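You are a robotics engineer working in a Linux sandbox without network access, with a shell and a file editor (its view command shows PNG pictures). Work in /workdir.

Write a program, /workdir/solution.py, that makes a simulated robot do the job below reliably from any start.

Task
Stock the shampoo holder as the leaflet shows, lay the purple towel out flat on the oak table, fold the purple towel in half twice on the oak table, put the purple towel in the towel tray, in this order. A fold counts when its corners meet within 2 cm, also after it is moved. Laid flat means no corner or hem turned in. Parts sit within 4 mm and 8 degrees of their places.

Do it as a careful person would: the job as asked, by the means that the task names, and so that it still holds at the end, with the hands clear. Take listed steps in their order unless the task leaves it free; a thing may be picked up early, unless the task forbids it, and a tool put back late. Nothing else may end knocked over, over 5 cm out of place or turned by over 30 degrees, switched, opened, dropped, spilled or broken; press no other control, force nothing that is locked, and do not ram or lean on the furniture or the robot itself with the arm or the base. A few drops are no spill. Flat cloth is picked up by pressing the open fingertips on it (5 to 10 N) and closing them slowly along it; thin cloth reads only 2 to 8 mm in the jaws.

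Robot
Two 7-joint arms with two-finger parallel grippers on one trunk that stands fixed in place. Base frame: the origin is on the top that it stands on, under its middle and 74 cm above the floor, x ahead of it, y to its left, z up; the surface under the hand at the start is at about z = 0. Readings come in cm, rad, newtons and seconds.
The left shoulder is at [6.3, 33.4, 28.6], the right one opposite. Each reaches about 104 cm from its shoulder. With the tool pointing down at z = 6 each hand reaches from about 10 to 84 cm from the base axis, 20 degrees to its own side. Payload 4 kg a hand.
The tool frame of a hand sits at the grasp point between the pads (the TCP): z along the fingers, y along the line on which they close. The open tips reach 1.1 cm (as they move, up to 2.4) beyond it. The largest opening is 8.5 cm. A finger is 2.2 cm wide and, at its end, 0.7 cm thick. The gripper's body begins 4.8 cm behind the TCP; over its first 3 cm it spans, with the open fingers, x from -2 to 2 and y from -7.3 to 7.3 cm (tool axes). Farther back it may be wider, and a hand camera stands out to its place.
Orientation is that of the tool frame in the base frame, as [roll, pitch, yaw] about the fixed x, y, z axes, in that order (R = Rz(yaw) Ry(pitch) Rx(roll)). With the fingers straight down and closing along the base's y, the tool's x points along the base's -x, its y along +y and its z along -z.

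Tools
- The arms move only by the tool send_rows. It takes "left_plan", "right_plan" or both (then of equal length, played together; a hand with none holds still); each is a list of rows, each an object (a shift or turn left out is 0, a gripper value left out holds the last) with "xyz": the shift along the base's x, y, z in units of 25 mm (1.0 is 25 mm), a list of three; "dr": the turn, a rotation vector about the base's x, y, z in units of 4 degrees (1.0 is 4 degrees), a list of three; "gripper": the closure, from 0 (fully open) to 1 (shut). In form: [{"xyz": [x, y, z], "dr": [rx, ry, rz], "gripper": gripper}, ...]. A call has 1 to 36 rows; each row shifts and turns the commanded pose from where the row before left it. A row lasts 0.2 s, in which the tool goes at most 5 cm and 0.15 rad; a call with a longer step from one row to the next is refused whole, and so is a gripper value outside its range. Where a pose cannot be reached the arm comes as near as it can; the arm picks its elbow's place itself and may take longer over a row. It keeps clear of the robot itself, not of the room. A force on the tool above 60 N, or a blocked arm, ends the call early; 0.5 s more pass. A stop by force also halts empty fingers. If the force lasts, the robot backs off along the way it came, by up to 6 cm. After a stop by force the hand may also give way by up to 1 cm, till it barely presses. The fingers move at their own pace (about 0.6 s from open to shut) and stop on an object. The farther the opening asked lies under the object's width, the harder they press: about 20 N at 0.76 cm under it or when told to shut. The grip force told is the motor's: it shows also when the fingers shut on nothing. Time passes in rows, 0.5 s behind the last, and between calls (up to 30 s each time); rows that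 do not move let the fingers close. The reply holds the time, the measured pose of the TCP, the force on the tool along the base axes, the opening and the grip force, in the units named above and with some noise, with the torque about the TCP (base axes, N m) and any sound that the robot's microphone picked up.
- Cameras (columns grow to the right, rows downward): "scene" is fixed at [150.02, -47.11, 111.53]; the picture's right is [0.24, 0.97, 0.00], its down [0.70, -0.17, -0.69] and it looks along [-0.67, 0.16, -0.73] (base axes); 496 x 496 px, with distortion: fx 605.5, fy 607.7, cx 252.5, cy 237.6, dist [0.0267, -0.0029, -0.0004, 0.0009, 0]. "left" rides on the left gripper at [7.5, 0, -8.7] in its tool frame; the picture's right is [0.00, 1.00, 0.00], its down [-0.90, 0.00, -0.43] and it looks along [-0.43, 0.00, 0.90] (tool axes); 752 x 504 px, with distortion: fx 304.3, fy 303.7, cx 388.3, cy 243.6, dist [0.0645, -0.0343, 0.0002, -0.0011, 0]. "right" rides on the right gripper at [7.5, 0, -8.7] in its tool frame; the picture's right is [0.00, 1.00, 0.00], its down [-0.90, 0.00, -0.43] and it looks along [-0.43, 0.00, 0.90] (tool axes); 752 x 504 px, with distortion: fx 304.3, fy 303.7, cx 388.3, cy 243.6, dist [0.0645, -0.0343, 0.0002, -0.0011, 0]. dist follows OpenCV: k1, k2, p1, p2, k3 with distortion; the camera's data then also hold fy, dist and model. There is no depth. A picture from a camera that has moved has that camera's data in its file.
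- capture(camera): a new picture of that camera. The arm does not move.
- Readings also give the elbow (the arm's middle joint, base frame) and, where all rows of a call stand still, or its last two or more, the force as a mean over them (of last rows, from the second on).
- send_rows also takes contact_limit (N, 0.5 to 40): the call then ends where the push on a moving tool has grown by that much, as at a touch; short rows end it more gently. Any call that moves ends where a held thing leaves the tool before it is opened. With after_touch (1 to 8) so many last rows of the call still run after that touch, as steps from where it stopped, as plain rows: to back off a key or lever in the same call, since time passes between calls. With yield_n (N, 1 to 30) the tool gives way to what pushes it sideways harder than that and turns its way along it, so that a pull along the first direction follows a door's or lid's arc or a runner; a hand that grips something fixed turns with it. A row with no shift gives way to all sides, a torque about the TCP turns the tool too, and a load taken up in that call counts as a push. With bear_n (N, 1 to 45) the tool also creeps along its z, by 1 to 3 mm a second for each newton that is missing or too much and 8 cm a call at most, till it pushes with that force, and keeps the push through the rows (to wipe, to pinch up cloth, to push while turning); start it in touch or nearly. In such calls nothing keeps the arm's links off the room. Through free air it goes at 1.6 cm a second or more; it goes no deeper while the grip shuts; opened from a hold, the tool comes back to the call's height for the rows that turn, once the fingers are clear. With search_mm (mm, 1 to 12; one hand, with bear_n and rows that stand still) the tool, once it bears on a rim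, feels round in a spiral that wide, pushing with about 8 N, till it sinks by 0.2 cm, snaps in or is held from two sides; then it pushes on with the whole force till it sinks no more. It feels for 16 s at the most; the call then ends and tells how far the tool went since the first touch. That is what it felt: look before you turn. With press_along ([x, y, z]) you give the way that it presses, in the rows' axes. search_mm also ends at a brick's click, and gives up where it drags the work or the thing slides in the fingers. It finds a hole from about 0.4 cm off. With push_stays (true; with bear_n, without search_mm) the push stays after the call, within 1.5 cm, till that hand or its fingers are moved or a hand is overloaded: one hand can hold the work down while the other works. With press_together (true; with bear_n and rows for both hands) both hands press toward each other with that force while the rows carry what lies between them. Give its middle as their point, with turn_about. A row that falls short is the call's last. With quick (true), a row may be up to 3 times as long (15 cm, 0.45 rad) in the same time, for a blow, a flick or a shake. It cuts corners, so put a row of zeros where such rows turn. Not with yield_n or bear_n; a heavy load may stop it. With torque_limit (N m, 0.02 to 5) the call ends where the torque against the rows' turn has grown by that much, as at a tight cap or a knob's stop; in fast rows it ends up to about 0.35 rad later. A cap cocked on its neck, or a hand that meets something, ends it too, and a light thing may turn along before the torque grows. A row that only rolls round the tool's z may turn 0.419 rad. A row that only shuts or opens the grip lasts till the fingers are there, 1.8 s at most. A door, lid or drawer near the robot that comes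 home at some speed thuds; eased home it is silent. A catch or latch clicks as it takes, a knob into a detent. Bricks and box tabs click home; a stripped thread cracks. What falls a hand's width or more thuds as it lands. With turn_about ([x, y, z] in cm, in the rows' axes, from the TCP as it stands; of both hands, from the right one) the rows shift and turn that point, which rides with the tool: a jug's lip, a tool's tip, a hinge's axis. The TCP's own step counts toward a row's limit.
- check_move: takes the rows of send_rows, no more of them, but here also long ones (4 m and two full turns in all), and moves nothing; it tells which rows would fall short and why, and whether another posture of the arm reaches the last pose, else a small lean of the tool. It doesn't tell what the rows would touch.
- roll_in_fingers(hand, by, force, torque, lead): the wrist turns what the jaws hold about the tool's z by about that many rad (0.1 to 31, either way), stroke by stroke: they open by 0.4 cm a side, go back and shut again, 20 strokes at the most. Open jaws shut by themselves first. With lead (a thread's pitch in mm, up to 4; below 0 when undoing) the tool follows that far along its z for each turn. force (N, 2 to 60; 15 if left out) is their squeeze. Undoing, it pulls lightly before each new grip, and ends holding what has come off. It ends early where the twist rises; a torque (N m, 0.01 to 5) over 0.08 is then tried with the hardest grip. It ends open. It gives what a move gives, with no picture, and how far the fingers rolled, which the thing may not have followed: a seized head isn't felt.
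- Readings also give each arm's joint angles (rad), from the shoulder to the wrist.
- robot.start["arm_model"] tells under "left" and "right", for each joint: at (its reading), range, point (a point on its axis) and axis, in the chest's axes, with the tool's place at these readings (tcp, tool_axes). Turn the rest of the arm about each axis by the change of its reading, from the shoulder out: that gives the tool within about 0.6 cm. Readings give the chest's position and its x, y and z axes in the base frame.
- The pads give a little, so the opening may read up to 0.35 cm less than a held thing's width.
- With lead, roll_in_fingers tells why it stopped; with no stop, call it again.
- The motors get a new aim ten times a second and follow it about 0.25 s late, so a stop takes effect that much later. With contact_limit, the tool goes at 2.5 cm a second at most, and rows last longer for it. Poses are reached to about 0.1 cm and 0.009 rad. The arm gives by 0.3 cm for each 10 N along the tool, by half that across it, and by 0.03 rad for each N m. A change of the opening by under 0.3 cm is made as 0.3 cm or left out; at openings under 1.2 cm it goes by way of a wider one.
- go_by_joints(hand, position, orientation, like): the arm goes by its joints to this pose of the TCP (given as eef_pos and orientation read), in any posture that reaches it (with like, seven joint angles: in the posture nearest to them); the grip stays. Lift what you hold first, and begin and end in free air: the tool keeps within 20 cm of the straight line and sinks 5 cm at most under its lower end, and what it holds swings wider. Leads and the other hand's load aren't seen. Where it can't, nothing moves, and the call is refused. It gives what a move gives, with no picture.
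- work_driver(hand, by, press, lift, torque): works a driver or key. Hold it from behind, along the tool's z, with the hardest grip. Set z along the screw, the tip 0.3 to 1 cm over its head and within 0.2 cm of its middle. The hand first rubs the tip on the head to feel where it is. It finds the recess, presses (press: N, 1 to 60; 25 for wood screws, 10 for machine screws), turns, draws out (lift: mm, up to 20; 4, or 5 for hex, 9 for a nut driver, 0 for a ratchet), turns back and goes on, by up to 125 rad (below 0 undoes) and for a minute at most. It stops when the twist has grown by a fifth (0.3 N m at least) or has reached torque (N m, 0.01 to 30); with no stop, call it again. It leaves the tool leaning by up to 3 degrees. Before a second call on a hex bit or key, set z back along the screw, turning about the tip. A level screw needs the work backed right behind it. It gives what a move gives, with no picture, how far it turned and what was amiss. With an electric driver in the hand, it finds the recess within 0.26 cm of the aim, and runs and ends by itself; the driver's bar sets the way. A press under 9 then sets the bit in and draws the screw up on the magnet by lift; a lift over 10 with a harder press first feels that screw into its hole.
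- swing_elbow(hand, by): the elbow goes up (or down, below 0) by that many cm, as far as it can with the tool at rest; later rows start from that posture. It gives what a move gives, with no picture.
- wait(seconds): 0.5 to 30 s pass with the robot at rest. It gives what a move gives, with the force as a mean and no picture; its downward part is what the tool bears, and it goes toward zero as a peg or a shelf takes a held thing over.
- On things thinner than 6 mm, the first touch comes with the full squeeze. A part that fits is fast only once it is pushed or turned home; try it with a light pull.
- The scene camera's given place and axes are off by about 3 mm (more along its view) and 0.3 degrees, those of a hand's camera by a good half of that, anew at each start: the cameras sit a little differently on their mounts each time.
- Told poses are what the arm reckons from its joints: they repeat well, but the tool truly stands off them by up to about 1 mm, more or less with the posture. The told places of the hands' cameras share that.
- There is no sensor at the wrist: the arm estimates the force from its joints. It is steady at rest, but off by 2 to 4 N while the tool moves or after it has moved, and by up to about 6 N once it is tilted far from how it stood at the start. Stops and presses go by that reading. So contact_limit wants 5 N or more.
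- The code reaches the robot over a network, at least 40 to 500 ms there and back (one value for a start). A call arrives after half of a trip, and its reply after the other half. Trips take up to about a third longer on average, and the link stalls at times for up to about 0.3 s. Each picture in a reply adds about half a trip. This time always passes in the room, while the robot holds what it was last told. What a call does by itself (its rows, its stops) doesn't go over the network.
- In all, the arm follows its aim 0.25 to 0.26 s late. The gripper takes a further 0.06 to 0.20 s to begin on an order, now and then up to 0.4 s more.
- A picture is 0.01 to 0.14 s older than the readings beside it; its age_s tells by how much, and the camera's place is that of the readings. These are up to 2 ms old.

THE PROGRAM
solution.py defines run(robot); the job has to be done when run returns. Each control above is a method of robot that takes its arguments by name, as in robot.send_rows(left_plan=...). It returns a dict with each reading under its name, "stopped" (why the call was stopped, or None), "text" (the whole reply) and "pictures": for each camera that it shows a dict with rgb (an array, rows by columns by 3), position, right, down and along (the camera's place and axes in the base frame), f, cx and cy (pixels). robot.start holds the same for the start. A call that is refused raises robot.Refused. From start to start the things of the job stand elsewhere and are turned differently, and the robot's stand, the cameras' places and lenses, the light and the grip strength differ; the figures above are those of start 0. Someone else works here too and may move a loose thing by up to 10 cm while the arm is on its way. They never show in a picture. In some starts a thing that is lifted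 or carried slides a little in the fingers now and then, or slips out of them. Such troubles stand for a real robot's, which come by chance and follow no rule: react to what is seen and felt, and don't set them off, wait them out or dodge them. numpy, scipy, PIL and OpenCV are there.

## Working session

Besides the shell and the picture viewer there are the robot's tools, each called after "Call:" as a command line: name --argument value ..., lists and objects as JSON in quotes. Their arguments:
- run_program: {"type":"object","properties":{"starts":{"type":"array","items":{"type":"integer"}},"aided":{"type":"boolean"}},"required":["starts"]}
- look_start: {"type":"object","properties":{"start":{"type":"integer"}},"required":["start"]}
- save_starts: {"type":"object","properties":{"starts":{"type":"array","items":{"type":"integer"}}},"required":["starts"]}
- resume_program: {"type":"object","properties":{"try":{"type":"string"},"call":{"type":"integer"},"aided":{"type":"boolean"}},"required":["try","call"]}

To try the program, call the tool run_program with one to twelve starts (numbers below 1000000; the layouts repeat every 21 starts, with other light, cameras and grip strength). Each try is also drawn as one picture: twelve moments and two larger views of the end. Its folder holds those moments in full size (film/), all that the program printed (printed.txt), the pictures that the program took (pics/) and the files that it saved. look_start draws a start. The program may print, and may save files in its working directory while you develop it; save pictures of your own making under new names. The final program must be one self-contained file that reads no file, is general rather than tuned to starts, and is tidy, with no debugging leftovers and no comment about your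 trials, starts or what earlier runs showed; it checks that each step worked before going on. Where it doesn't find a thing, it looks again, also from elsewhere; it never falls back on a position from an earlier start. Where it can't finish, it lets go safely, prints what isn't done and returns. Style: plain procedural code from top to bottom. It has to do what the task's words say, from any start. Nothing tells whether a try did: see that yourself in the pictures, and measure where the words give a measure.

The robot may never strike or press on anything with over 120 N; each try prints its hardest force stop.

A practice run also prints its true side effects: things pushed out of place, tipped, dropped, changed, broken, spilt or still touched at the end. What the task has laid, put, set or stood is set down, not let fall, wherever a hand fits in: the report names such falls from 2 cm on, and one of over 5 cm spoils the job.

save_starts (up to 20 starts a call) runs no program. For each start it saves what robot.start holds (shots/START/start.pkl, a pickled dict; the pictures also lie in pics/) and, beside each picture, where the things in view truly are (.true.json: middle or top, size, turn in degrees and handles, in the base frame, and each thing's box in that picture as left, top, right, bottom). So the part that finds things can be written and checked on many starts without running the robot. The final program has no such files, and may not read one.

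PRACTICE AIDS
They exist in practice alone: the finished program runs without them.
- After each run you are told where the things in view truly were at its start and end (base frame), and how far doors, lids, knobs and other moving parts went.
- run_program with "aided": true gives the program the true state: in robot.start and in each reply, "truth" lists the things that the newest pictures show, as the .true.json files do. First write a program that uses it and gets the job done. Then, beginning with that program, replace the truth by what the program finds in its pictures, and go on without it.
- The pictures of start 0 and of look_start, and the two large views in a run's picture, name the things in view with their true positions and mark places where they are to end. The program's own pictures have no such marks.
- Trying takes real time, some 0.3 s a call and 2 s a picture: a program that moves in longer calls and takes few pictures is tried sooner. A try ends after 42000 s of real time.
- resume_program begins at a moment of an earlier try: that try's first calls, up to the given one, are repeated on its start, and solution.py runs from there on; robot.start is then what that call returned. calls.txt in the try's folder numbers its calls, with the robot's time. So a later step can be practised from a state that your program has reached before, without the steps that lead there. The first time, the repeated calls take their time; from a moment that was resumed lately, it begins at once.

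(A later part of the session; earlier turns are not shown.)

```bash
cd /workdir && cat src/d_view.py src/e_fold.py
```

```text
# ---------------------------------------------------------------- measuring how the corners meet
# A folded towel's "ways" are the unit vectors toward its open end and its open side.

# Near the open corner each of the four layers is a slab. It may be shifted, sloped, skewed and bent by usual amounts.
SLAB = np.array([(u, v, z) for z in (0.24, -0.24) for u, v in ((0, 0), (0, -2.2), (0, -9), (-9, -9), (-9, 0), (-2.2, 0))])
SLAB_EDGES = np.array([(0, 1, 7, 6), (1, 2, 8, 7), (0, 5, 11, 6), (5, 4, 10, 11)])
SLAB_TERMS = np.c_[np.ones(12), -SLAB[:, :2] / 2.2, np.maximum(-SLAB[:, :2] / 2.2 - 1, 0)]
SLAB_CHANGES = np.array([amount * np.outer(SLAB_TERMS[:, term], np.eye(3)[axis]) for amount, term, axis in
                         ((1.2, 0, 0), (1.2, 0, 1), (0.35, 0, 2), (0.3, 1, 2), (0.3, 2, 2), (0.1, 1, 1), (0.1, 2, 0),
                          (0.15, 3, 2), (0.15, 4, 2))])
STACK = SLAB + np.outer(np.arange(4) * 0.6 - 0.85, UP)[:, None]
PATCH = 62
AIMS = np.array([tool(heading, tilt, roll) for heading in HEADINGS for tilt in np.arange(-1.0, 0.7, 0.2) for roll in (-0.4, 0, 0.4)])
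LENS = np.array([(0, 1, 0), (-0.9, 0, -0.43), (-0.43, 0, 0.9)])


def own_ways(ways):
    """The towel's axes as last seen, pointing like the given ones."""
    axes = direction(world['towel'][2] + np.arange(4) * np.pi / 2)
    return axes[np.argmax(ways @ axes.T, 1)]


def corner_of(outline, ways):
    """Where the rim lines that face these two ways meet."""
    centre, reach = world['towel'][:2], ((outline - world['towel'][:2]) @ ways.T).max(0)
    rims = [rim_point(outline, centre + (reach[1 - k] - 4) * ways[1 - k], ways[k]) for k in (0, 1)]
    return centre + ((rims - centre) * ways).sum(1) @ ways


def look_from(eye, target):
    """A view of a point from a given place, by whichever hand gets there."""
    x, y, z = (((target - eye) @ AIMS) @ LENS.T).T
    rotations = AIMS[(abs(x) < 0.8 * z) & (y > -0.5 * z) & (y < 0)]
    positions, scores = eye - rotations @ CAMERA, []
    for hand in HANDS:
        gap = np.minimum(slack(hand, positions, rotations), clearance(hand, (positions, rotations), OPEN, alone=True) - 1.5)
        gap = np.minimum(gap, positions[:, 2] - 5)
        twist = abs(posture(hand, positions, rotations)[4] - posture(hand, *pose(hand))[4])
        effort = 0.5 * twist + rotations[:, 2, 2] + 0.05 * length(positions - pose(hand)[0])
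        scores.append(np.where(gap > 0, 2 * np.minimum(gap, 1.5) - effort, -np.inf))
    if not np.isfinite(scores).any():
        raise Trouble('no viewpoint is within reach')
    side, best = np.unravel_index(np.argmax(scores), np.shape(scores))
    park(HANDS[1 - side])
    travel(HANDS[side], (positions[best], rotations[best]), OPEN)
    log('   view', tt())
    return look(HANDS[side])


def corner_patch(view, origin, axes):
    """A view's square round the open corner, as maps (edges across rows, edges across columns, weight, cloth),
    and the matrix that projects into it from the corner's own axes."""
    view = dict(view, usable=view['usable'].copy())
    for x, y, yaw, half_x, half_y, _, top in blocks['tray']:
        if length(view['position'][:2] - (x, y)) < length(view['position'][:2] - origin[:2]) + 12 and length(origin[:2] - (x, y)) < 16:
            rim = placed(np.array([x, y, yaw]), rectangle((2 * half_x + 0.3, 2 * half_y + 0.3)))
            blank_out(view, np.vstack([at_height(rim, 0.0), at_height(rim, top + 0.1)]))
    centre = np.round(project(view, origin))
    rgb, usable, purple = [cv2.getRectSubPix(view[layer].astype(np.float32), (2 * PATCH + 1,) * 2, tuple(centre.tolist()))
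                           for layer in ('rgb', 'usable', 'purple')]
    weight = usable * np.clip((PATCH - 2 - np.hypot(*np.mgrid[-PATCH:PATCH + 1, -PATCH:PATCH + 1])) / 35, 0, 1)
    maps = []
    for axis, line in enumerate(((11, 1), (1, 11))):
        step = length(np.diff(np.log(rgb + 6), axis=axis, append=0))
        step -= ndimage.median_filter(step, line)
        crest = step >= ndimage.maximum_filter1d(step, 3, axis=axis)
        maps.append(weight * crest * cv2.dilate(purple, np.ones((5, 5))) * np.tanh(np.maximum(step - 0.01, 0) / 0.08))
    cloth = np.minimum(usable * (2 * purple - 1), weight * (2 * purple - 1))
    probes = np.array(list(itertools.product((-4, -1, 2), (-4, -1, 2), (-2, 0, 2), (1,))), float)
    points = origin + probes[:, :3] @ axes
    depths = (points - view['position']) @ view['axes'][2:].T
    pixels = np.c_[project(view, points) - centre + PATCH, np.ones(len(points))]
    return np.array(maps + [weight, cloth], np.float32), np.linalg.lstsq(probes, pixels * depths, rcond=None)[0]


def slabs(guess):
    """A guess has a row of changes for each layer, then two rows for small shifts of the pictures."""
    return STACK + np.tensordot(guess[:4], SLAB_CHANGES, 1)


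def draw_slabs(guess, matrices):
    """The slabs' faces, numbered, as each view would show them; the views lie one below the other."""
    points = slabs(guess).reshape(-1, 3) @ matrices[:, :3] + matrices[:, 3:]
    pixels = points[..., :2] / points[..., 2:] + 0.7 * guess[4:, :len(matrices)].T[:, None]
    pixels = np.round(16 * pixels).astype(np.int32).reshape(len(matrices), 4, -1, 2)
    images = np.zeros((len(matrices), 2 * PATCH + 1, 2 * PATCH + 1), np.uint8)
    for image, outlines, edges in zip(images, pixels, pixels[:, :, SLAB_EDGES].copy()):
        for layer in range(4):
            for k, face in enumerate([*edges[layer], outlines[layer, :6]]):
                cv2.fillConvexPoly(image, face, 3 * layer + k // 2 + 1, shift=4)
    return np.concatenate(images)


def slab_judge(patches, bands):
    """A score for guesses: it gains by each seen edge that a drawn one lies near, and loses by drawn ones that are not seen."""
    *edges, weight, cloth = np.concatenate([maps for maps, _ in patches], 1)
    matrices = np.array([matrix for _, matrix in patches])
    kernels = [[np.ones(np.roll((band, 1), axis), np.uint8) for band in bands] for axis in (0, 1)]
    unseen = [np.maximum(weight - sum(cv2.dilate(edge, kernel) for kernel in own), 0) for edge, own in zip(edges, kernels)]
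    crests = [(np.flatnonzero(edge), edge[edge > 0]) for edge in edges]

    def score(guess):
        faces = draw_slabs(guess, matrices)
        total = 0.12 * np.vdot(cloth, faces > 0)
        for axis, (cells, strengths) in enumerate(crests):
            drawn = (faces != np.roll(faces, -1, axis)).view(np.uint8)
            total += sum(cv2.dilate(drawn, kernel).ravel()[cells] for kernel in kernels[axis]) @ strengths / 2
            total -= 0.25 * np.vdot(unseen[axis], drawn)
        overlap = np.maximum(0.45 - np.diff(slabs(guess)[:, 0, 2]), 0).sum()
        return total - len(patches) * ((guess ** 2).sum() + 100 * overlap)
    return score


def anneal(guess, score, heat, stride, steps=300):
    best = score(guess)
    for step in range(steps):
        trial, count = guess.copy(), guess.shape[1]
        trial[step % 5 + (step % 10 == 9)] += (random.normal(0, stride, count) * np.exp(random.uniform(-3, 0))
                                               * (random.random(count) < 0.35))
        value = score(trial)
        if value > best - heat * (1 - step / steps) * random.exponential():
            guess, best = trial, value
    return best, guess


def fit_slabs(patches):
    """The guess that fits best: several are annealed side by side, and take over single layers from each other."""
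    loose, close = slab_judge(patches, (3, 7)), slab_judge(patches, (1, 3))
    pool = []
    for _ in range(12):
        guess = np.zeros((6, len(SLAB_CHANGES)))
        guess[:4, :2] = random.normal(0, 0.8, (4, 2)) - np.outer((0, 0, 0, 0.5), (1, 0))
        pool.append(anneal(anneal(guess, loose, 3.0, 1.5)[1], close, 1.5, 1.0))
    for turn in range(72):
        index, layer = random.integers(len(pool)), turn % 4
        guess, trials = pool[index][1], []
        for source, row in [pair for _, donor in pool for pair in enumerate(donor[:4])]:
            if length(row[:2] - guess[layer, :2]) > 0.25:
                trials.append(guess.copy())
                trials[-1][layer] = row if source == layer else np.r_[row[:2], guess[layer, 2], row[3:]]
        guess = max(trials, key=lambda trial: loose(trial) + random.normal(0, 8), default=guess)
        pool[index] = max(pool[index], anneal(guess, close, 1.5, 1.0), key=lambda fit: fit[0])
        pool.sort(key=lambda fit: -fit[0])
        if turn % 24 == 23:
            pool[-4:] = pool[:4]
    return max((anneal(guess, close, 0.5, 0.4, 600) for _, guess in pool[:3]), key=lambda fit: fit[0])


def measure_corners(corner, ways):
    """Where the four corners lie along the towel's ways, from the lowest layer up, seen from above and from low angles."""
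    in_tray = within(world['tray'], TRAY, corner) > 0
    origin, axes = at_height(corner - (1.2, 0.6) @ ways, 1.2 + 0.45 * in_tray), np.vstack([at_height(ways, 0.0), UP])
    patches, shots = [], []
    for azimuth, elevation in ((0.8, 1.55), (0.8, 1.05), (0.0, 0.5 + 0.15 * in_tray), (0.8, 0.55), (1.57, 0.45)):
        for rise in (0.0, 0.2):
            with suppress(Trouble):
                eye = origin + 18.5 * (at_height(np.cos(elevation + rise) * direction(azimuth), np.sin(elevation + rise)) @ axes)
                patches.append(corner_patch(look_from(eye, origin), origin, axes))
                shots.append(state['shots'])
                break
    if len(patches) < 2:
        raise Trouble("the towel's corners were not seen")
    score, guess = fit_slabs(patches)
    corners = slabs(guess)[:, 0, :2]
    log_corners(origin, axes, shots, corners, score)
    return corners


def widest_gap(corners):
    return length(corners[..., None, :] - corners[..., None, :, :]).max((-1, -2))


# ---------------------------------------------------------------- folding it and putting it away

RUMPLED, FLAT, HALVED, QUARTERED, IN_TRAY = range(5)
FOLDED = np.array([22.0, 13.2])
HANGING = np.array([(0, 0, 2.4, drop, radius) for drop, radius in ((3, 6.0), (7, 6.5), (11, 5.5))])


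def fold_options(edge, inward, goal, style, apex, rise):
    """The two ways round in which a hand can take an edge and bring it over to a point in an arc."""
    start, angles = held_point(edge, inward, style), np.linspace(0, np.pi, 9)[1:]
    shares = (1 - np.cos(angles)) / 4 + angles / (2 * np.pi)
    tips = start + shares[:, None] * (at_height(goal, rise) - start) + apex * np.sin(angles)[:, None] * UP
    return [((edge, inward, heading, style), tips, [heading] * len(tips), 0.0)
            for heading in bearing(inward) + np.array([1, -1]) * np.pi / 2]


def plan_first_fold(corners):
    """Brings one long edge over onto the other, with a hand at each end; also gives the ways to the open end and side."""
    plans = []
    for first, second, third, fourth in (corners, np.roll(corners, 2, 0)):
        along, onto = unit(second - first), unit(third - fourth)
        ends = ((first + INSET * along, fourth + INSET * onto), (second - INSET * along, third - INSET * onto))
        after, way = min((min(plan_second_fold(*pair, normal(onto))[0], 100), way) for pair, way in (((fourth, third), 1), ((third, fourth), -1)))
        offset = V['shear'] * way * onto - V['short1'] * normal(onto)
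        cost, grips, routes = plan_hands({hand: fold_options(edge, normal(along), goal + offset, NIP, 9.0, 1.15)
                                          for hand, (edge, goal) in zip(hands_for(first, second), ends)})
        plans.append((cost + 0.5 * after, grips, routes, np.array([way * onto, normal(onto)])))
    return cheapest(plans)


def plan_second_fold(corner, goal, side):
    """Brings one end over onto the other, given their open corners, such that the result can be carried to the tray."""
    inward = unit(goal - corner)
    edge, onto = corner - V['v2'] * side, goal - (V['v2'] - V['side2']) * side - V['short2'] * inward
    cost, grips, routes = cheapest(plan_hands({hand: fold_options(edge, inward, onto, WIDE_NIP, 15.0, 2.1)}) for hand in HANDS)
    return cost + min(plan_carry(goal, np.array([inward, side]))[0], 200), grips, routes


def plan_carry(corner, ways):
    """Pinches a ridge beside the open corner, so that all layers are held there, and trails the towel along the tray."""
    edge, tray, plans = corner - V['v3'] * ways[1], world['tray'], []
    start = held_point(edge, -ways[0], RIDGE)[:2]
    for along in (direction(tray[2] + np.pi / 2), direction(tray[2] - np.pi / 2)):
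        swing = bearing(along) - bearing(ways[0])
        laid = ways @ turned(swing * UP)[:2, :2].T
        tips = [at_height(start + shift @ ways, z) for *shift, z in ((-1, 0, 5), (-5, -1.5, 13), (-8, -2.5, 22))]
        tips += [at_height(tray[:2] + np.add(shift, V['at']) @ laid, z) for *shift, z in V['lay']]
        options = [((edge, -ways[0], heading, RIDGE), tips, [heading] * 3 + [heading + swing] * len(V['lay']), 0.0)
                   for heading in bearing(ways[0]) + np.array([1, -1]) * np.pi / 2]
        cost, grips, routes = cheapest(plan_hands({hand: options}) for hand in HANDS)
        plans.append((cost + min(plan_tug(tray[:2] + (V['at'][0] - 14, 0.5) @ laid, along)[0], 100), grips, routes, laid))
    return cheapest(plans)


def plan_tug(edge, inward):
    """Draws the folded end back along the tray, which pulls the ridge out of all layers."""
    start = held_point(edge, inward, TUG)[:2]
    tips = [at_height(start - shift * inward, 1.3) for shift in (1.0, (start - world['tray'][:2]) @ inward + V['pull'])]
    options = [((edge, inward, heading, TUG), tips, [heading] * 2, 0.0) for heading in bearing(inward) + np.array([1, -1]) * np.pi / 2]
    return cheapest(plan_hands({hand: options}) for hand in HANDS)


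def touch(tips, line, width, step=1.0):
    """Takes the fingertips, set apart along a line, through some points with the hand as upright as it can be."""
    rotations = (turned((bearing(line) + np.array([[1], [-1]]) * np.pi / 2) * UP)[:, None] @ LEANED).reshape(-1, 3, 3)
    positions = at_tip(np.array(tips)[:, None], rotations, width)
    leaning = np.tile(length(LEANS) + 30 * LEANS[:, 1] ** 2, 2)
    gaps = np.array([room(hand, (positions, rotations), width).min(0) for hand in HANDS])
    side, best = np.unravel_index(np.argmin(0.3 * tightness(gaps) + leaning), gaps.shape)
    hand, poses = HANDS[side], [(position, rotations[best]) for position in positions[:, best]]
    log('touch', hand, r1(LEANS[best % len(LEANS)]), r1(gaps[side, best]))
    if gaps[side, best] < -0.3:
        raise Trouble('the towel cannot be reached where it lies')
    park(other(hand))
    travel(hand, poses[0], width)
    if not move({hand: poses[1:]}, step):
        move({hand: [(pose(hand)[0] + 5 * UP, poses[0][1])]})
        raise Trouble('the hand met something')


def make_fold(grips, routes, width):
    """Lifts an edge, checks that no layer of it stays behind, and lays it over."""
    take_towel(grips, routes)
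    carry_towel({hand: poses[1:3] for hand, poses in routes.items()})
    for hand, (edge, inward, _, _) in grips.items():
        strip = edge + np.array([across * inward + along * normal(inward) for across in (0.7, 1.2, 1.7) for along in (-1, 0, 1)])
        purple, seen = sample(look(hand), 'purple', at_height(strip, 0.4))
        log('   left behind', r1((purple * seen).mean(), 2), r1(seen.mean(), 2), opening(hand), tt())
        if (purple * seen).mean() > 0.5:
            carry_towel({hand: [poses[1], (poses[0][0] + 0.8 * UP, poses[0][1])] for hand, poses in routes.items()})
            release_towel(list(grips), width)
            raise Trouble('a layer was left behind')
    carry_towel({hand: poses[3:] for hand, poses in routes.items()})
    release_towel(list(grips), width)


def fold_once(outline):
    cost, grips, routes, state['ways'] = plan_first_fold(flat_corners(outline))
    log('plan F1', r1(cost))
    make_fold(grips, routes, 5.5)


def fold_again(outline):
    ways = state['ways']
    cost, grips, routes = plan_second_fold(corner_of(outline, ways * [[-1], [1]]), corner_of(outline, ways), ways[1])
    log('plan F2', r1(cost))
    make_fold(grips, routes, 6.5)
    note_towel(world['towel'] + np.r_[TOWEL[0] / 4 * ways[0], 0], FOLDED)


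def locate_tray():
    """Notes where the tray stands now, looking the whole table over if it is not near to where it was."""
    for _ in range(3):
        headings = world['tray'][2] + np.array([0, 0.2, -0.2]) + np.array([[0], [np.pi]])
        view = look_down(hand_near(world['tray']), world['tray'], 43, headings=headings.ravel(), tilts=(-0.17, -0.3, 0.0))
        place, quality = fit_place([view], 'thing', world['tray'], at_height(rectangle(TRAY), 2.2), 3.0, 0.6)
        log('tray', r1(world['tray'], 2), r1(place, 2), r1(quality, 2), tr('towel tray'))
        if quality > 0.8:
            return note('tray', place)
        find_tray(tour(0.15))


def carry_to_tray(outline):
    """Lays the towel along the tray with its open end over the rim, where the ridge can fall open without folding in."""
    cost, grips, routes, ways = plan_carry(corner_of(outline, state['ways']), state['ways'])
    log('plan carry', r1(cost), r1(ways, 2))
    take_towel(grips, routes)
    (hand, poses), = routes.items()
    carry_towel({hand: poses[1:4]}, 1.5)
    travel(hand, poses[4], load=HANGING, ignore=['towel'], step=2.5)
    carry_towel({hand: poses[5:8]}, 1.2)
    carry_towel({hand: poses[8:]}, 0.6)
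    release_towel([hand], OPEN)
    state['ways'] = ways
    note_towel(np.r_[world['tray'][:2] + 7 * ways[0], bearing(ways[0])], FOLDED)


def tug_into_tray(outline):
    along = direction(world['tray'][2] + np.pi / 2)
    along *= np.sign(along @ state['ways'][0])
    cost, grips, routes = plan_tug(rim_point(outline, world['towel'][:2], -along), along)
    log('plan tug', r1(cost))
    take_towel(grips, routes)
    carry_towel({hand: poses[1:] for hand, poses in routes.items()}, 0.8)
    release_towel(list(grips), 6.0)
    note_towel(np.r_[world['tray'][:2], bearing(along)], FOLDED)


def stroke_top(corner, corners):
    """Slides the upper layers with two fingertips so that the corners come as close as they can; tells whether that helps."""
    shifts = np.stack(np.meshgrid(np.arange(-3, 3.1, 0.1), np.arange(-2, 2.1, 0.1)), -1).reshape(-1, 2)
    results = corners + shifts[:, None] * np.outer((0, 0.3, 0.8, 0.95), (1.0, 0.75))
    best = np.argmin(widest_gap(results) + 0.15 * length(shifts))
    log('STROKE', r1(shifts[best]), r1([widest_gap(corners), widest_gap(results[best])], 2))
    if widest_gap(results[best]) > widest_gap(corners) - 0.15:
        return False
    ways = state['ways']
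    start, shift = corner - (6.0, 6.0) @ ways, shifts[best] @ ways
    touch([at_height(start + share * shift, z) for share, z in ((0, 8), (0, 2.1), (1, 2.1), (1, 8))], ways[1], 5.0, 0.6)
    return True


def folded_size(outline):
    """The length along two lines near the sides, and the width along two lines near the ends."""
    place, size = box_of(outline)
    sizes = []
    for way, offset in ((direction(place[2]), size[1] / 2 - 2.5), (normal(direction(place[2])), size[0] / 2 - 2.5)):
        origins = [place[:2] + side * offset * normal(way) for side in (1, -1)]
        sizes.append([length(rim_point(outline, origin, way) - rim_point(outline, origin, -way)) for origin in origins])
    return np.array(sizes)


def stage_of(outline, before):
    """How far the towel has come, from its outline and the stage at which it last was."""
    sizes = folded_size(outline)
    log('sizes', r1(sizes, 2), r1(area(outline) / box_of(outline)[1].prod(), 3), 'tray', r1(within(world['tray'], TRAY, outline).min(), 2))
    if before >= QUARTERED and within(world['tray'], TRAY, world['towel']) > 2 and (abs(sizes.T - FOLDED) < (6.0, 4.0)).all():
        return IN_TRAY
    if before >= HALVED and (abs(sizes.T - FOLDED) < (2.5, 2.0)).all():
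        return QUARTERED
    if before in (FLAT, HALVED) and (abs(sizes.T - (TOWEL[0], FOLDED[1])) < (2.5, 1.5)).all():
        return HALVED
    return RUMPLED if flat_corners(outline) is None else FLAT


def finish_in_tray(outline, tries):
    """One step toward a towel that lies wholly in the tray with its corners met; tells whether it already does."""
    if within(world['tray'], TRAY, outline).min() < 0.3 and tries['tugs'] < 3:
        tries['tugs'] += 1
        tug_into_tray(outline)
        return False
    corner = corner_of(outline, state['ways'])
    corners = measure_corners(corner, state['ways'])
    tries['strokes'] += 1
    if widest_gap(corners) > 1.5 and tries['strokes'] < 5 and stroke_top(corner, corners):
        return False
    if widest_gap(corners) > 1.95 or within(world['tray'], TRAY, outline).min() < 0:
        raise Spoiled('the corners do not meet in the tray')
    return True


def put_towel_away():
    """Lays the towel flat, folds it twice and puts it in the tray, going by what each look shows."""
    choose_spread()
    stage, tries, state['lays'] = RUMPLED, Counter(), []
    for _ in range(V['rounds']):
        try:
            outline = observe_towel((0.4, 0.9, 1.4, 1.9, 1.9)[stage])
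            before, stage = stage, stage_of(outline, stage)
            log('STAGE', stage)
            tries = tries if stage == before else Counter()
            tries['rounds'] += 1
            if stage >= HALVED:
                state['ways'], state['lays'] = own_ways(state['ways']), [world['towel'][None, :2]] * 3
            if stage == RUMPLED or (stage < IN_TRAY and tries['rounds'] > 4):
                stage = RUMPLED
                open_further(outline, min(0.12 * max(tries['rounds'] - 3, 0), 0.5))
            elif stage == FLAT:
                fold_once(outline)
            elif stage == HALVED:
                fold_again(outline)
            elif stage == QUARTERED:
                if widest_gap(measure_corners(corner_of(outline, state['ways']), state['ways'])) > V['table']:
                    raise Spoiled('the corners do not meet')
                locate_tray()
                carry_to_tray(outline)
            elif finish_in_tray(outline, tries):
                return
        except Trouble as trouble:
            log('TROUBLE', trouble)
            stage = RUMPLED if isinstance(trouble, Spoiled) else stage
            with suppress(Trouble):
                set_towel_down()
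            draw_back()
    raise Trouble('the towel would not go as planned')
```

```bash
cd /workdir && cat src/e_main.py src/z_dev.py exp/r1.py; cat src/b_see.py
```

```text
# ---------------------------------------------------------------- the job

def run(robot):
    state.update(robot=robot, reading=robot.start, setbacks=0)
    steps = [(survey, 'finding the things'),
             (stock_holder, 'stocking the shampoo holder'),
             (put_towel_away, 'laying out the purple towel, folding it twice and putting it in the tray'),
             (stock_holder, 'checking that the holder is still stocked')]
    try:
        while steps:
            steps[0][0]()
            steps.pop(0)
    except Trouble as trouble:
        print(f'Stopped, since {trouble}. Not done: ' + '; '.join(words for _, words in steps))
    draw_back()


# ---- development hooks
import builtins, pickle, time, traceback
_log = open('log.txt', 'a')
import collections
TRUTH = collections.defaultdict(lambda: collections.defaultdict(lambda: None))
def log(*a):
    builtins.print(f"[{state.get('reading', {}).get('clock', 0):.0f}]", *a, file=_log); _log.flush()
def r1(v, n=1): return np.round(np.array(v, float), n).tolist()
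_call = call
def call(control, **arguments):
    r = _call(control, **arguments)
    state['calls'] = state.get('calls', 0) + 1
    for t in r.get('truth') or []: TRUTH[t['name']] = t
    if control != 'check_move':
        for l in r['text'].split('\n'):
            k = l.split(':')[0]
            if not (k in ('clock', 'chest position', 'chest axes', 'taken', 'stops so far', 'hardest press of base, trunk or arm so far') or k.split('_', 1)[-1] in ('eef_pos', 'orientation', 'force', 'torque', 'width', 'finger_force', 'joint angles', 'elbow', 'mean force') or 'joints allow' in k or control == 'capture'):
                log('   >', state['calls'], l[:200])
    return r
TN = {'shampoo bottle': 'small shampoo bottle', 'rinse bottle': 'small rinse bottle', 'tonic bottle': 'scalp tonic bottle', 'mask tub': 'small mask tub', 'scalp brush': 'scalp brush'}
def tr(name):
    t = TRUTH.get(TN.get(name, name), {})
    return [t.get('centre')] + [(k, v) for k, v in t.items() if k not in ('name', 'centre', 'box', 'size', 'yaw')]
def true_seat(name):
    t = TRUTH.get('shampoo holder')
    return state.get('aided') and r1(placed(np.array([*t['centre'][:2], np.radians(t['yaw'])]), PARTS[name]['seat']), 2)
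_digest = digest
def digest(camera, picture):
    v = _digest(camera, picture)
    state['shots'] = n = state.get('shots', 0) + 1
    keep = {k: picture[k] for k in picture if k != 'rgb'}
    pickle.dump(dict(keep, name=camera, png=cv2.imencode('.png', np.asarray(picture['rgb']))[1], truth={k: dict(v) for k, v in TRUTH.items()}, world=dict(world), blocks=dict(blocks), frames=dict(frames), stocked=set(stocked),
                     state={k: x for k, x in state.items() if k not in ('robot', 'reading')},
                     reading={k: x for k, x in state['reading'].items() if k not in ('pictures', 'truth')}), open(f'shot{n:03d}.pkl', 'wb'))
    log('   shot', n, camera, 'call', state.get('calls'))
    return v
def rel(hand, name):
    if not state.get('aided'): return None
    call('check_move', left_plan=[{}])
    P, R = pose(hand)
    return r1((np.array(TRUTH[TN[name]]['centre']) - P) @ R, 2), tr(name)
import collections
def tt():
    if not state.get('aided'): return None
    call('check_move', left_plan=[{}])
    t = TRUTH['purple towel']; C = np.array(t['own_corners'])
    s = f"T {t['own_corners']} open {t['lies_open']} top {t['top_z']}"
    if t['lies_open'] < 0.56: s += ' gaps ' + ' '.join(f"{i}{j}:{length((C[i] - C[j])[:2]):.1f}" for i, j in ((0, 1), (3, 2), (0, 3), (1, 2), (0, 2), (1, 3)))
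    return s
def log_corners(origin, axes, shots, corners, score):
    f = lambda x: ' '.join(f'{a:5.1f}' for a in x)
    s = f'EST {widest_gap(corners):.2f} u {f(corners[:, 0])} v {f(corners[:, 1])} score {score:.0f} shots {shots}'
    C = None
    if state.get('aided'):
        tt(); C = np.array(TRUTH['purple towel']['own_corners']); C = (C[np.argsort(C[:, 2])] - origin) @ axes.T
        s += f'\n      TRU {widest_gap(C[:, :2]):.2f} u {f(C[:, 0])} v {f(C[:, 1])} z {f(C[:, 2] + origin[2])}'
    log('CORNERS', 'tray' if origin[2] > 1.4 else 'table', '\n     ', s)
    pickle.dump(dict(origin=origin, axes=axes, shots=shots, est=corners, score=score, true=C), open(f'corners{shots[-1]:03d}.pkl', 'wb'))
_run = run
def run(robot):
    state['aided'] = bool(robot.start.get('truth'))
    for t in robot.start.get('truth') or []: TRUTH[t['name']] = t
    try: _run(robot); log('END', tt())
    except Exception: log(traceback.format_exc()); raise
V = dict(shear=1.05, short1=3.0, short2=5.1, v2=5.6, side2=0.45, v3=3.2, pull=8.8, at=(15.0, 2.6), rounds=60, table=1.85,
         lay=((-16, -5, 22), (-15, -4.8, 15), (-5, -1.8, 9), (-1, -0.4, 6.5), (1.0, 0.3, 6.0), (0, 0, 4.6)))
LIMIT = 1350
class Timeout(BaseException): pass
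_obs = observe_towel
def observe_towel(*a):
    if state['reading']['clock'] > LIMIT and state.get('stage_hint', 0) == 0 and (not a or a[0] < 0.5) or state['reading']['clock'] > LIMIT + 90: raise Timeout()
    return _obs(*a)
_run1 = run
def run(robot):
    try:
        _run1(robot)
        while state['reading']['clock'] < LIMIT - 120:
            log('AGAIN'); put_towel_away(); log('END', tt())
    except Timeout: log('TIMEOUT')
    except Exception: log(traceback.format_exc())


# ---------------------------------------------------------------- the things of the job

TABLE, TRAY, LEAFLET, HOLDER = (119.0, 73.5), (20.0, 29.0), (42.0, 19.3), (17.4, 13.8)
LEAFLET_TOP = (-4.3, 26.5)
PLATE = 0.8

# In the leaflet's order. Sections are (radius, bottom, top), and the crown is the one best seen from above.
# A grip is (width, height) and a ring (outer radius, top); a part settles upright from the given lean.
# Seats are in the holder's frame, which has its label at -y.
BOTTLE = dict(sections=[(1.85, 0.2, 8.1), (1.37, 8.1, 11.2)], coloured=(2.5, 5.0, 8.0), crown=('pale', 1),
              grip=(3.75, 6.8), ring=(2.4, 3.0), settles=0.05)
PARTS = {
    'shampoo bottle': dict(BOTTLE, colour='teal', seat=(-5.92, 3.58)),
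    'rinse bottle': dict(BOTTLE, colour='pink', seat=(0.0, 3.58)),
    'tonic bottle': dict(BOTTLE, colour='green', seat=(5.92, 3.58)),
    'mask tub': dict(sections=[(2.3, 0.1, 3.1), (2.47, 3.1, 3.9)], coloured=(4.0,), crown=('yellow', 1),
                     grip=(4.9, 3.1), ring=(2.9, 2.2), settles=0.4, colour='yellow', seat=(-3.9, -2.88)),
    'scalp brush': dict(sections=[(2.55, 0.74, 1.34), (1.45, 1.34, 4.44)], coloured=(2.0, 4.0), crown=('orange', 0),
                        grip=(3.0, 3.7), ring=(3.05, 2.2), settles=0.5, colour='orange', seat=(3.9, -2.88)),
}
# Range of hue in degrees and least saturation, in the plane of log(red / green) and log(blue / green).
COLOURS = {'teal': (150, 215, 0.35), 'pink': (-8, 36, 0.25), 'green': (-140, -102, 0.5),
           'yellow': (-101, -80, 0.45), 'orange': (-80, -30, 0.68), 'purple': (31, 90, 0.15)}
SURVEY = [(0.8, 44, 44, -0.55), (0.2, 50, 44, -0.55), (-0.45, 50, 44, -0.55), (-0.45, 46, 38, 0.0), (0.3, 46, 38, 0.0)]
SLIDE = np.eye(6)[:2]
CELL = 0.5
GRID = np.stack(np.meshgrid(np.arange(-50, 110, CELL), np.arange(-100, 100, CELL)), -1)


# ---------------------------------------------------------------- pictures

def ramp(value, middle, width):
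    return np.clip(0.5 + (value - middle) / width, 0, 1).astype(np.float32)


def project(view, points):
    """Pixel places of points; those behind the camera or far outside its field land off the picture."""
    x, y, z = np.moveaxis((points - view['position']) @ view['axes'].T, -1, 0)
    x, y = x / np.maximum(z, 1e-3), y / np.maximum(z, 1e-3)
    far = (x * x + y * y > 2.4) | (z < 1)
    x, y = np.where(far, 0, x), np.where(far, 0, y)
    k1, k2, p1, p2, k3 = view['dist']
    r = x * x + y * y
    gain = 1 + r * (k1 + r * (k2 + r * k3))
    column = view['f'] * (x * gain + 2 * p1 * x * y + p2 * (r + 2 * x * x)) + view['cx']
    row = view['fy'] * (y * gain + p1 * (r + 2 * y * y) + 2 * p2 * x * y) + view['cy']
    return np.where(far[..., None], -50.0, np.stack([column, row], -1))


def sample(view, layer, points):
    """A layer's values where the points show in the view, and whether they show there."""
    pixels = np.moveaxis(project(view, points)[..., ::-1], -1, 0)
    return [ndimage.map_coordinates(view[name], pixels, order=order) for name, order in ((layer, 1), ('usable', 0))]


def blank_out(view, points):
    """Marks the convex outline of some points as unusable."""
    local = (points - view['position']) @ view['axes'].T
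    pixels = local[:, :2] / np.maximum(local[:, 2:], 0.3) * view['f'] * 1.015 + (view['cx'], view['cy'])
    cv2.fillConvexPoly(view['usable'], cv2.convexHull(np.clip(pixels, -9999, 9999).astype(np.int32)), 0)


def digest(camera, picture):
    """A picture as a view: the camera's data and one layer, from 0 to 1, for each kind of surface."""
    view = {key: picture[key] for key in ('f', 'cx', 'cy')}
    view.update(camera=camera, fy=picture.get('fy', picture['f']), dist=picture.get('dist', np.zeros(5)),
                axes=np.array([picture[key] for key in ('right', 'down', 'along')], float))
    view['position'] = np.array(picture['position'], float) + state.get(('mount', camera), np.zeros(3)) @ view['axes']
    rgb = cv2.GaussianBlur(np.asarray(picture['rgb'], np.float32), (0, 0), 0.7) + 6
    red, blue = np.log(rgb[..., 0] / rgb[..., 1]), np.log(rgb[..., 2] / rgb[..., 1])
    light = rgb.max(-1)
    wood = (red > 0.05) & (red < 0.5) & (blue < -0.27) & (blue > -0.6) & (light > 90)
    oak_red, oak_blue, oak_light = [np.median(x[wood]) for x in (red, blue, light)] if wood.sum() > 500 else (0.23, -0.38, 190)
    red = red - np.clip(oak_red + 0.6 * oak_blue, -0.05, 0.12)
    hue, saturation = np.degrees(np.arctan2(blue, red)), np.hypot(red, blue)
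    for name, (low, high, least) in COLOURS.items():
        off = abs((hue - (low + high) / 2 + 180) % 360 - 180)
        view[name] = ramp(-off, (low - high) / 2, 8) * ramp(saturation, least, 0.3 * least) * ramp(light, 35, 20)
    view['dark'] = ramp(-light, -0.55 * oak_light, 0.3 * oak_light) * ramp(-saturation, -0.4, 0.15) * ramp(blue, 0.5 * oak_blue, 0.15)
    view['pale'] = ramp(light, 0.5 * oak_light, 0.2 * oak_light) * ramp(-saturation, -0.18, 0.08)
    view['oak'] = (ramp(-blue, -0.62 * oak_blue, 0.08) * ramp(red, 0.0, 0.06) * ramp(light, 0.35 * oak_light, 20)
                   * (1 - view['yellow']) * (1 - view['orange']))
    view['thing'] = 1 - view['oak']
    view['light'], view['rgb'] = light / oak_light, rgb
    view['edge'] = np.sqrt(sum(slope ** 2 for slope in np.gradient(np.sqrt(rgb), axis=(0, 1))).sum(-1))
    view['usable'] = np.ones(light.shape, np.float32)
    if camera in HANDS:
        (position, rotation), width = pose(camera), opening(camera)
        tip = fingertip(width) + 0.2
        finger = [(x * across, y, z) for x in (-1, 1) for across, z, sides in
                  ((1.3, tip, (width / 2 - 0.2, width / 2 + 1.0)), (1.7, tip - 4, (width / 2 - 0.3, width / 2 + 2.4)),
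                   (2.3, -5.5, (1.0, 7.8))) for y in sides]
        palm = [(x, y, z) for x in (-2.3, 2.3) for y in (-9, 9) for z in (-4.7, -9)]
        for corners in (np.array(finger), np.array(finger) * (1, -1, 1), np.array(palm)):
            blank_out(view, position + corners @ rotation.T)
    return view


def without(view, names):
    """The view with the leaflet's print, the holder's rings or some parts left out."""
    view = dict(view, usable=view['usable'].copy())
    for name in names:
        if name == 'leaflet':
            blank_out(view, placed(world[name], leaflet_card()))
        for x, y, _, _, _, radius, top in blocks.get(name, []):
            if radius > 0:
                rim = (x, y) + (radius + 0.15) * direction(np.linspace(0, 2 * np.pi, 16, endpoint=False))
                blank_out(view, np.vstack([at_height(rim, 0.0), at_height(rim, top + 0.2)]))
    return view


def look(camera):
    return digest(camera, call('capture', camera=camera)['pictures'][camera])


def from_above(views, layer, height=0.0):
    """A layer on the map's grid: its mean and its greatest value over the views, and where any of them sees."""
    values, seen = np.moveaxis([sample(view, layer, at_height(GRID, height)) for view in views], 1, 0)
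    return (values * seen).sum(0) / np.maximum(seen.sum(0), 1), (values * seen).max(0), seen.max(0)


def within(place, size, points=GRID):
    """How far each point lies inside a rectangle."""
    offset, axis = points[..., :2] - place[:2], direction(place[2])
    return np.minimum(size[0] / 2 - abs(offset @ axis), size[1] / 2 - abs(offset @ normal(axis)))


def find_rectangle(inside, around, size, border=3.0):
    """The place of the rectangle that best covers one map and is bordered by another, and its score up to 1."""
    side = int(np.hypot(*GRID.shape[:2]))
    core, inner, outer = [tuple(2 * int((extent / 2 + more) / CELL) + 1 for extent in size) for more in (-border, 0, border)]

    def band(image, small, large):
        return (np.prod(large) * cv2.blur(image, large) - np.prod(small) * cv2.blur(image, small)) / (np.prod(large) - np.prod(small))

    best = (-np.inf, None)
    for yaw in np.radians(np.arange(0, 180, 3)):
        axes = np.array([direction(yaw), normal(direction(yaw))]).T
        mapping = np.c_[axes, np.array(GRID.shape[1::-1]) / 2 - axes @ (side / 2, side / 2)]
        first, second = [cv2.warpAffine(image.astype(np.float32), mapping, (side, side), flags=cv2.WARP_INVERSE_MAP)
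                         for image in (inside, around)]
        score = (cv2.blur(first, inner) + band(first, core, inner) + 2 * band(second, inner, outer)) / 4
        _, top, _, cell = cv2.minMaxLoc(score)
        if top > best[0]:
            best = (top, np.r_[GRID[0, 0] + CELL * (mapping @ (*cell, 1)), yaw])
    return best[1], best[0]


def polygon_outline(corners, spacing=1.0):
    """The outline of a flat polygon: from any eye, its points, their tangents and their outward directions."""
    points, tangents = [], []
    for start, end in zip(corners, np.roll(corners, -1, 0)):
        shares = np.linspace(0.08, 0.92, int(length(end - start) / spacing))[:, None]
        points.append(start + shares * (end - start))
        tangents.append(np.tile(unit(end - start), (len(shares), 1)))
    points, tangents = np.concatenate(points), np.concatenate(tangents)
    return lambda eye: (points, tangents, points - corners.mean(0))


def in_sections(points, sections, margin):
    """Which points lie in a stack of cylinders along z, grown by a margin."""
    across, along = length(points[..., :2]), points[..., 2]
    return np.any([(across < radius + margin) & (along > bottom - margin) & (along < top + margin)
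                   for radius, bottom, top in sections], 0)


def round_outline(sections):
    """The outline of such a stack, which depends on the eye."""
    def outline(eye):
        pieces = []
        for radius, bottom, top in sections:
            graze = np.arccos(min(radius / length(eye[:2]), 1.0))
            angles = np.linspace(-np.pi, np.pi, 48, endpoint=False)
            near_end, far_end = (top, bottom) if eye[2] > (top + bottom) / 2 else (bottom, top)
            heights = np.where((abs(angles) < graze) & ((eye[2] > top) | (eye[2] < bottom)), far_end, near_end)
            flank = np.arange(bottom, top, 0.3) if graze > 0.3 else np.zeros(0)
            radial = direction(bearing(eye) + np.r_[angles, [graze] * len(flank), [-graze] * len(flank)])
            points = at_height(radius * radial, np.r_[heights, flank, flank])
            tangents = np.vstack([at_height(normal(radial[:len(angles)]), 0.0), np.tile(UP, (2 * len(flank), 1))])
            pieces.append((points, tangents, points - (top + bottom) / 2 * UP))
        points, tangents, outward = map(np.concatenate, zip(*pieces))
        rays = eye + (points - eye) * np.linspace(0.5, 1.6, 220)[:, None, None]
        free = ~in_sections(rays, sections, -0.03).any(0)
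        return points[free], tangents[free], outward[free]
    return outline


def fit_outline(views, layer, frame, outline, freedoms, coarse, fine):
    """Moves a frame (origin, rotation) till the thing's outline lies where the layer falls off.

    Freedoms are the allowed motions, each a shift and a turn. Returns the frame and the mean fall, up to 1."""
    (origin, rotation), quality = frame, 0.0
    for band in np.geomspace(coarse, fine, 10):
        steps, found = np.linspace(-band, band, 21), []
        for view in views:
            points, tangents, outward = (part @ rotation.T for part in outline((view['position'] - origin) @ rotation))
            across = unit(np.cross(origin + points - view['position'], tangents))
            across *= np.sign((across * outward).sum(1, keepdims=True))
            probes = origin + points + steps[:, None, None] * across
            values, seen = sample(view, layer, probes)
            falls = np.maximum(values[:-2] - values[2:], 0) ** 2 if band > 0.33 else sample(view, 'edge', probes[1:-1])[0] ** 4
            offsets = steps[1:-1] @ falls / (falls.sum(0) + 1e-12)
            strength = np.maximum(values[:7].mean(0) - values[-7:].mean(0), 0)
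            motion = np.c_[across, np.cross(points, across)] @ freedoms.T
            found.append(np.c_[offsets, strength, length(points), motion][seen.min(0) > 0])
        found = np.concatenate(found)
        if len(found) < 10:
            return frame, 0.0
        offsets, strength, motion, change = found[:, 0], found[:, 1], found[:, 3:], np.zeros(len(freedoms))
        damping = 0.02 * np.diag(length(freedoms[:, :3]) ** 2 + (found[:, 2].mean() * length(freedoms[:, 3:])) ** 2)
        for scale in (1.0, 0.5, 0.25, 0.25):
            weights = strength / (1 + ((offsets - motion @ change) / (scale * band)) ** 2) ** 2
            change = np.linalg.solve(motion.T * weights @ motion + damping, motion.T * weights @ offsets)
        twist = change @ freedoms
        origin, rotation = origin + twist[:3], turned(twist[3:]) @ rotation
        quality = max(quality, strength.mean()) if band < 2.2 * fine else 0.0
    return (origin, rotation), quality


def fit_place(views, layer, place, corners, coarse, fine):
    """The same for a flat polygon on a thing that can slide and turn on the table."""
    frame = at_height(place, 0.0), turned(place[2] * UP)
    outline = polygon_outline(corners, np.ptp(corners[:, 0]) / 40)
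    (origin, rotation), quality = fit_outline(views, layer, frame, outline, np.eye(6)[[0, 1, 5]], coarse, fine)
    return np.r_[origin[:2], bearing(rotation[:, 0])], quality


# ---------------------------------------------------------------- finding the things

def note(name, place):
    """Records where a thing stands and the room that it takes."""
    place = world[name] = np.array(place, float)

    def box(centre, size, top):
        return (*placed(place, centre), place[2], size[0] / 2, size[1] / 2, 0, top)

    if name == 'holder':
        blocks[name] = [box((0, 0), HOLDER, PLATE)] + [(*seat(part), 0, 0, 0, *PARTS[part]['ring']) for part in PARTS]
        for part in stocked:
            note_part(part, upright(seat(part), PLATE))
    elif name == 'tray':
        rims = [box((side * (TRAY[0] / 2 - 0.3), 0), (0.6, TRAY[1]), 2.2) for side in (-1, 1)]
        blocks[name] = rims + [box((0, side * (TRAY[1] / 2 - 0.3)), (TRAY[0], 0.6), 2.2) for side in (-1, 1)]
    elif name == 'leaflet':
        fronts = np.linspace(LEAFLET[1] / 2, LEAFLET_TOP[0], 9)[:-1]
        tops = np.linspace(0, LEAFLET_TOP[1], 9)[1:]
        blocks[name] = [box((0, (front - 6.0) / 2), (LEAFLET[0], front + 6.0), top) for front, top in zip(fronts, tops)]
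        blocks[name].append(box((0, 0), LEAFLET, 2.0))


def note_part(name, frame):
    frames[name] = frame
    origin, axis = frame[0], frame[1][:, 2]
    sine = length(axis[:2])
    blocks[name] = [(*(origin + (bottom + top) / 2 * axis)[:2], bearing(axis), sine * (top - bottom) / 2, 0, radius + 0.1,
                     origin[2] + max(bottom * axis[2], top * axis[2]) + sine * radius + 0.3)
                    for radius, bottom, top in PARTS[name]['sections']]


def seat(name):
    return placed(world['holder'], PARTS[name]['seat'])


def upright(place, height=0.0):
    return at_height(place, height), np.eye(3)


def leaflet_card():
    x, foot, (back, top) = LEAFLET[0] / 2, LEAFLET[1] / 2, LEAFLET_TOP
    return np.array([(x, foot, 0), (-x, foot, 0), (-x, back, top), (x, back, top)])


def bare_and_covered(views):
    """Maps of where the table shows, and of where something other than the towel stands on it."""
    on_table = within(world['table'], TABLE) > 0
    bare = from_above(views, 'oak')[1] * on_table
    return bare, (1 - bare) * on_table * (1 - from_above(views, 'purple')[0])


def find_tray(views):
    bare, covered = bare_and_covered(views)
    tray, score = find_rectangle(covered * from_above(views, 'pale')[0], bare, TRAY)
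    log('tray score', r1(score, 2))
    if score < 0.55:
        raise Trouble('the tray was not found')
    note('tray', fit_place(views, 'thing', tray, at_height(rectangle(TRAY), 2.2), 2.5, 1.0)[0])


def find_furniture(views):
    """Finds table, tray, leaflet and holder."""
    oak = from_above(views, 'oak')[0]
    table, _ = find_rectangle(oak, 1 - oak, TABLE)
    note('table', fit_place(views[:-1], 'oak', table, at_height(rectangle(TABLE), 0.0), 3.0, 1.0)[0])
    find_tray(views)
    bare, covered = bare_and_covered(views)
    covered = covered * (within(world['tray'], TRAY) < -1)
    leaflet, leaflet_score = find_rectangle(covered, bare, LEAFLET)
    guesses = [(*placed(leaflet, (shift, 0)), leaflet[2] + flip) for shift in (-5, 0, 5) for flip in (0, np.pi)]
    fits = [fit_place(views, 'thing', guess, leaflet_card(), 4.0, 1.2) for guess in guesses]
    leaflet = max(fits, key=lambda fit: fit[1])[0]
    covered = covered * (within(leaflet, LEAFLET) < -1)
    holder, holder_score = find_rectangle(covered * from_above(views, 'dark')[0], bare, HOLDER, 2.0)
    log('scores', r1([leaflet_score, holder_score], 2))
    if min(leaflet_score, holder_score) < 0.55:
        raise Trouble('the leaflet or the holder was not found')
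    note('leaflet', leaflet)
    note('holder', fit_place(views, 'dark', holder, at_height(rectangle(HOLDER), PLATE), 1.5, 0.8)[0])


def fit_part(views, name, frame, freedoms, coarse=1.5):
    """Fits a part's frame, at its foot with z along its axis, to the views."""
    views = [dict(without(view, ['leaflet']), own=np.maximum(view[PARTS[name]['colour']], view['pale'])) for view in views]
    return fit_outline(views, 'own', frame, round_outline(PARTS[name]['sections']), freedoms, coarse, 0.2)


def fit_crown(view, name, frame):
    """Where exactly an upright part stands, from a view straight down on it."""
    layer, section = PARTS[name]['crown']
    return fit_outline([view], layer, frame, round_outline([PARTS[name]['sections'][section]]), SLIDE, 0.7, 0.2)


def spot_part(views, name):
    """The place on the table over which the views agree best on a part's colour, and that agreement."""
    part, views = PARTS[name], [without(view, ['leaflet']) for view in views]
    on_table, score = within(world['table'], TABLE) > -2, np.zeros(GRID.shape[:2])
    points = np.array([at_height(GRID[on_table], height) for height in part['coloured']])
    values, seen = np.moveaxis([sample(view, part['colour'], points) for view in views], 1, 0)
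    score[on_table] = (values * seen).sum((0, 1)) / (seen.sum((0, 1)) + 0.5 * len(points))
    score = ndimage.uniform_filter(score, 5)
    return GRID[np.unravel_index(score.argmax(), score.shape)], score.max()


def tour(scatter=0.0):
    """Views of the whole table from both hands and from the fixed camera."""
    views, shift = [], random.normal(0, scatter)
    for hand in ('right', 'left'):
        for azimuth, radius, height, tilt in SURVEY:
            try:
                travel(hand, overhead(hand, azimuth + shift, radius, height, tilt), OPEN)
                views.append(look(hand))
            except Trouble:
                draw_back()
        park(hand)
    return views + [look('scene')]


def survey():
    """Looks the table over, from other places too if need be, and notes where everything stands."""
    for hand in HANDS:
        straighten(hand, overhead(hand, *SURVEY[0]))
    for scatter in (0.0, 0.2, 0.2, 0.3):
        with suppress(Trouble):
            views = tour(scatter)
            find_furniture(views)
            spot_towel(views)
            for name in PARTS:
                place, score = spot_part(views, name)
                log('spot', name, r1(place), r1(score, 2))
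                note_part(name, fit_part(views, name, upright(place), SLIDE)[0])
                if score < 0.25:
                    lost.add(name)
            return
    raise Trouble('the things of the job were not all found')


def hand_near(place):
    """The hand that is best placed to look at a place; the other one gets out of the way."""
    hand = min(HANDS, key=lambda hand: abs(length(place[:2] - SHOULDER[hand][:2]) - 45) - 8 * (('mount', hand) in state))
    park(other(hand))
    return hand


def viewpoint(hand, target, height, headings=HEADINGS, tilts=(-0.25, -0.45, -0.05, -0.65)):
    """A free pose, near to the present one, with the hand's camera at a height straight above a point."""
    angles = np.array([(heading, tilt) for tilt in tilts for heading in headings])
    rotations = np.array([tool(*pair) for pair in angles])
    positions = at_height(target, height) - rotations @ CAMERA
    room = np.minimum(slack(hand, positions, rotations), clearance(hand, (positions, rotations), OPEN) - 2)
    twists = posture(hand, positions, rotations)[4] - posture(hand, *pose(hand))[4]
    best = np.argmax(3 * np.minimum(room, 1.0) - 0.3 * abs(twists) - 2 * abs(angles[:, 1] - tilts[0]))
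    return (positions[best], rotations[best]) if room[best] > 0 else None


def look_down(hand, target, height, **choices):
    """A view from straight above a point, taken from higher up or nearer by if need be."""
    inward = unit(SHOULDER[hand][:2] - target[:2])
    for shift, rise in ((0, 0), (0, 6), (5, 0), (0, 14), (10, 6), (-8, 10), (20, 14)):
        goal = viewpoint(hand, target[:2] + shift * inward, height + rise, **choices)
        if goal is not None:
            travel(hand, goal, OPEN)
            return look(hand)
    raise Trouble('no viewpoint is within reach')
```

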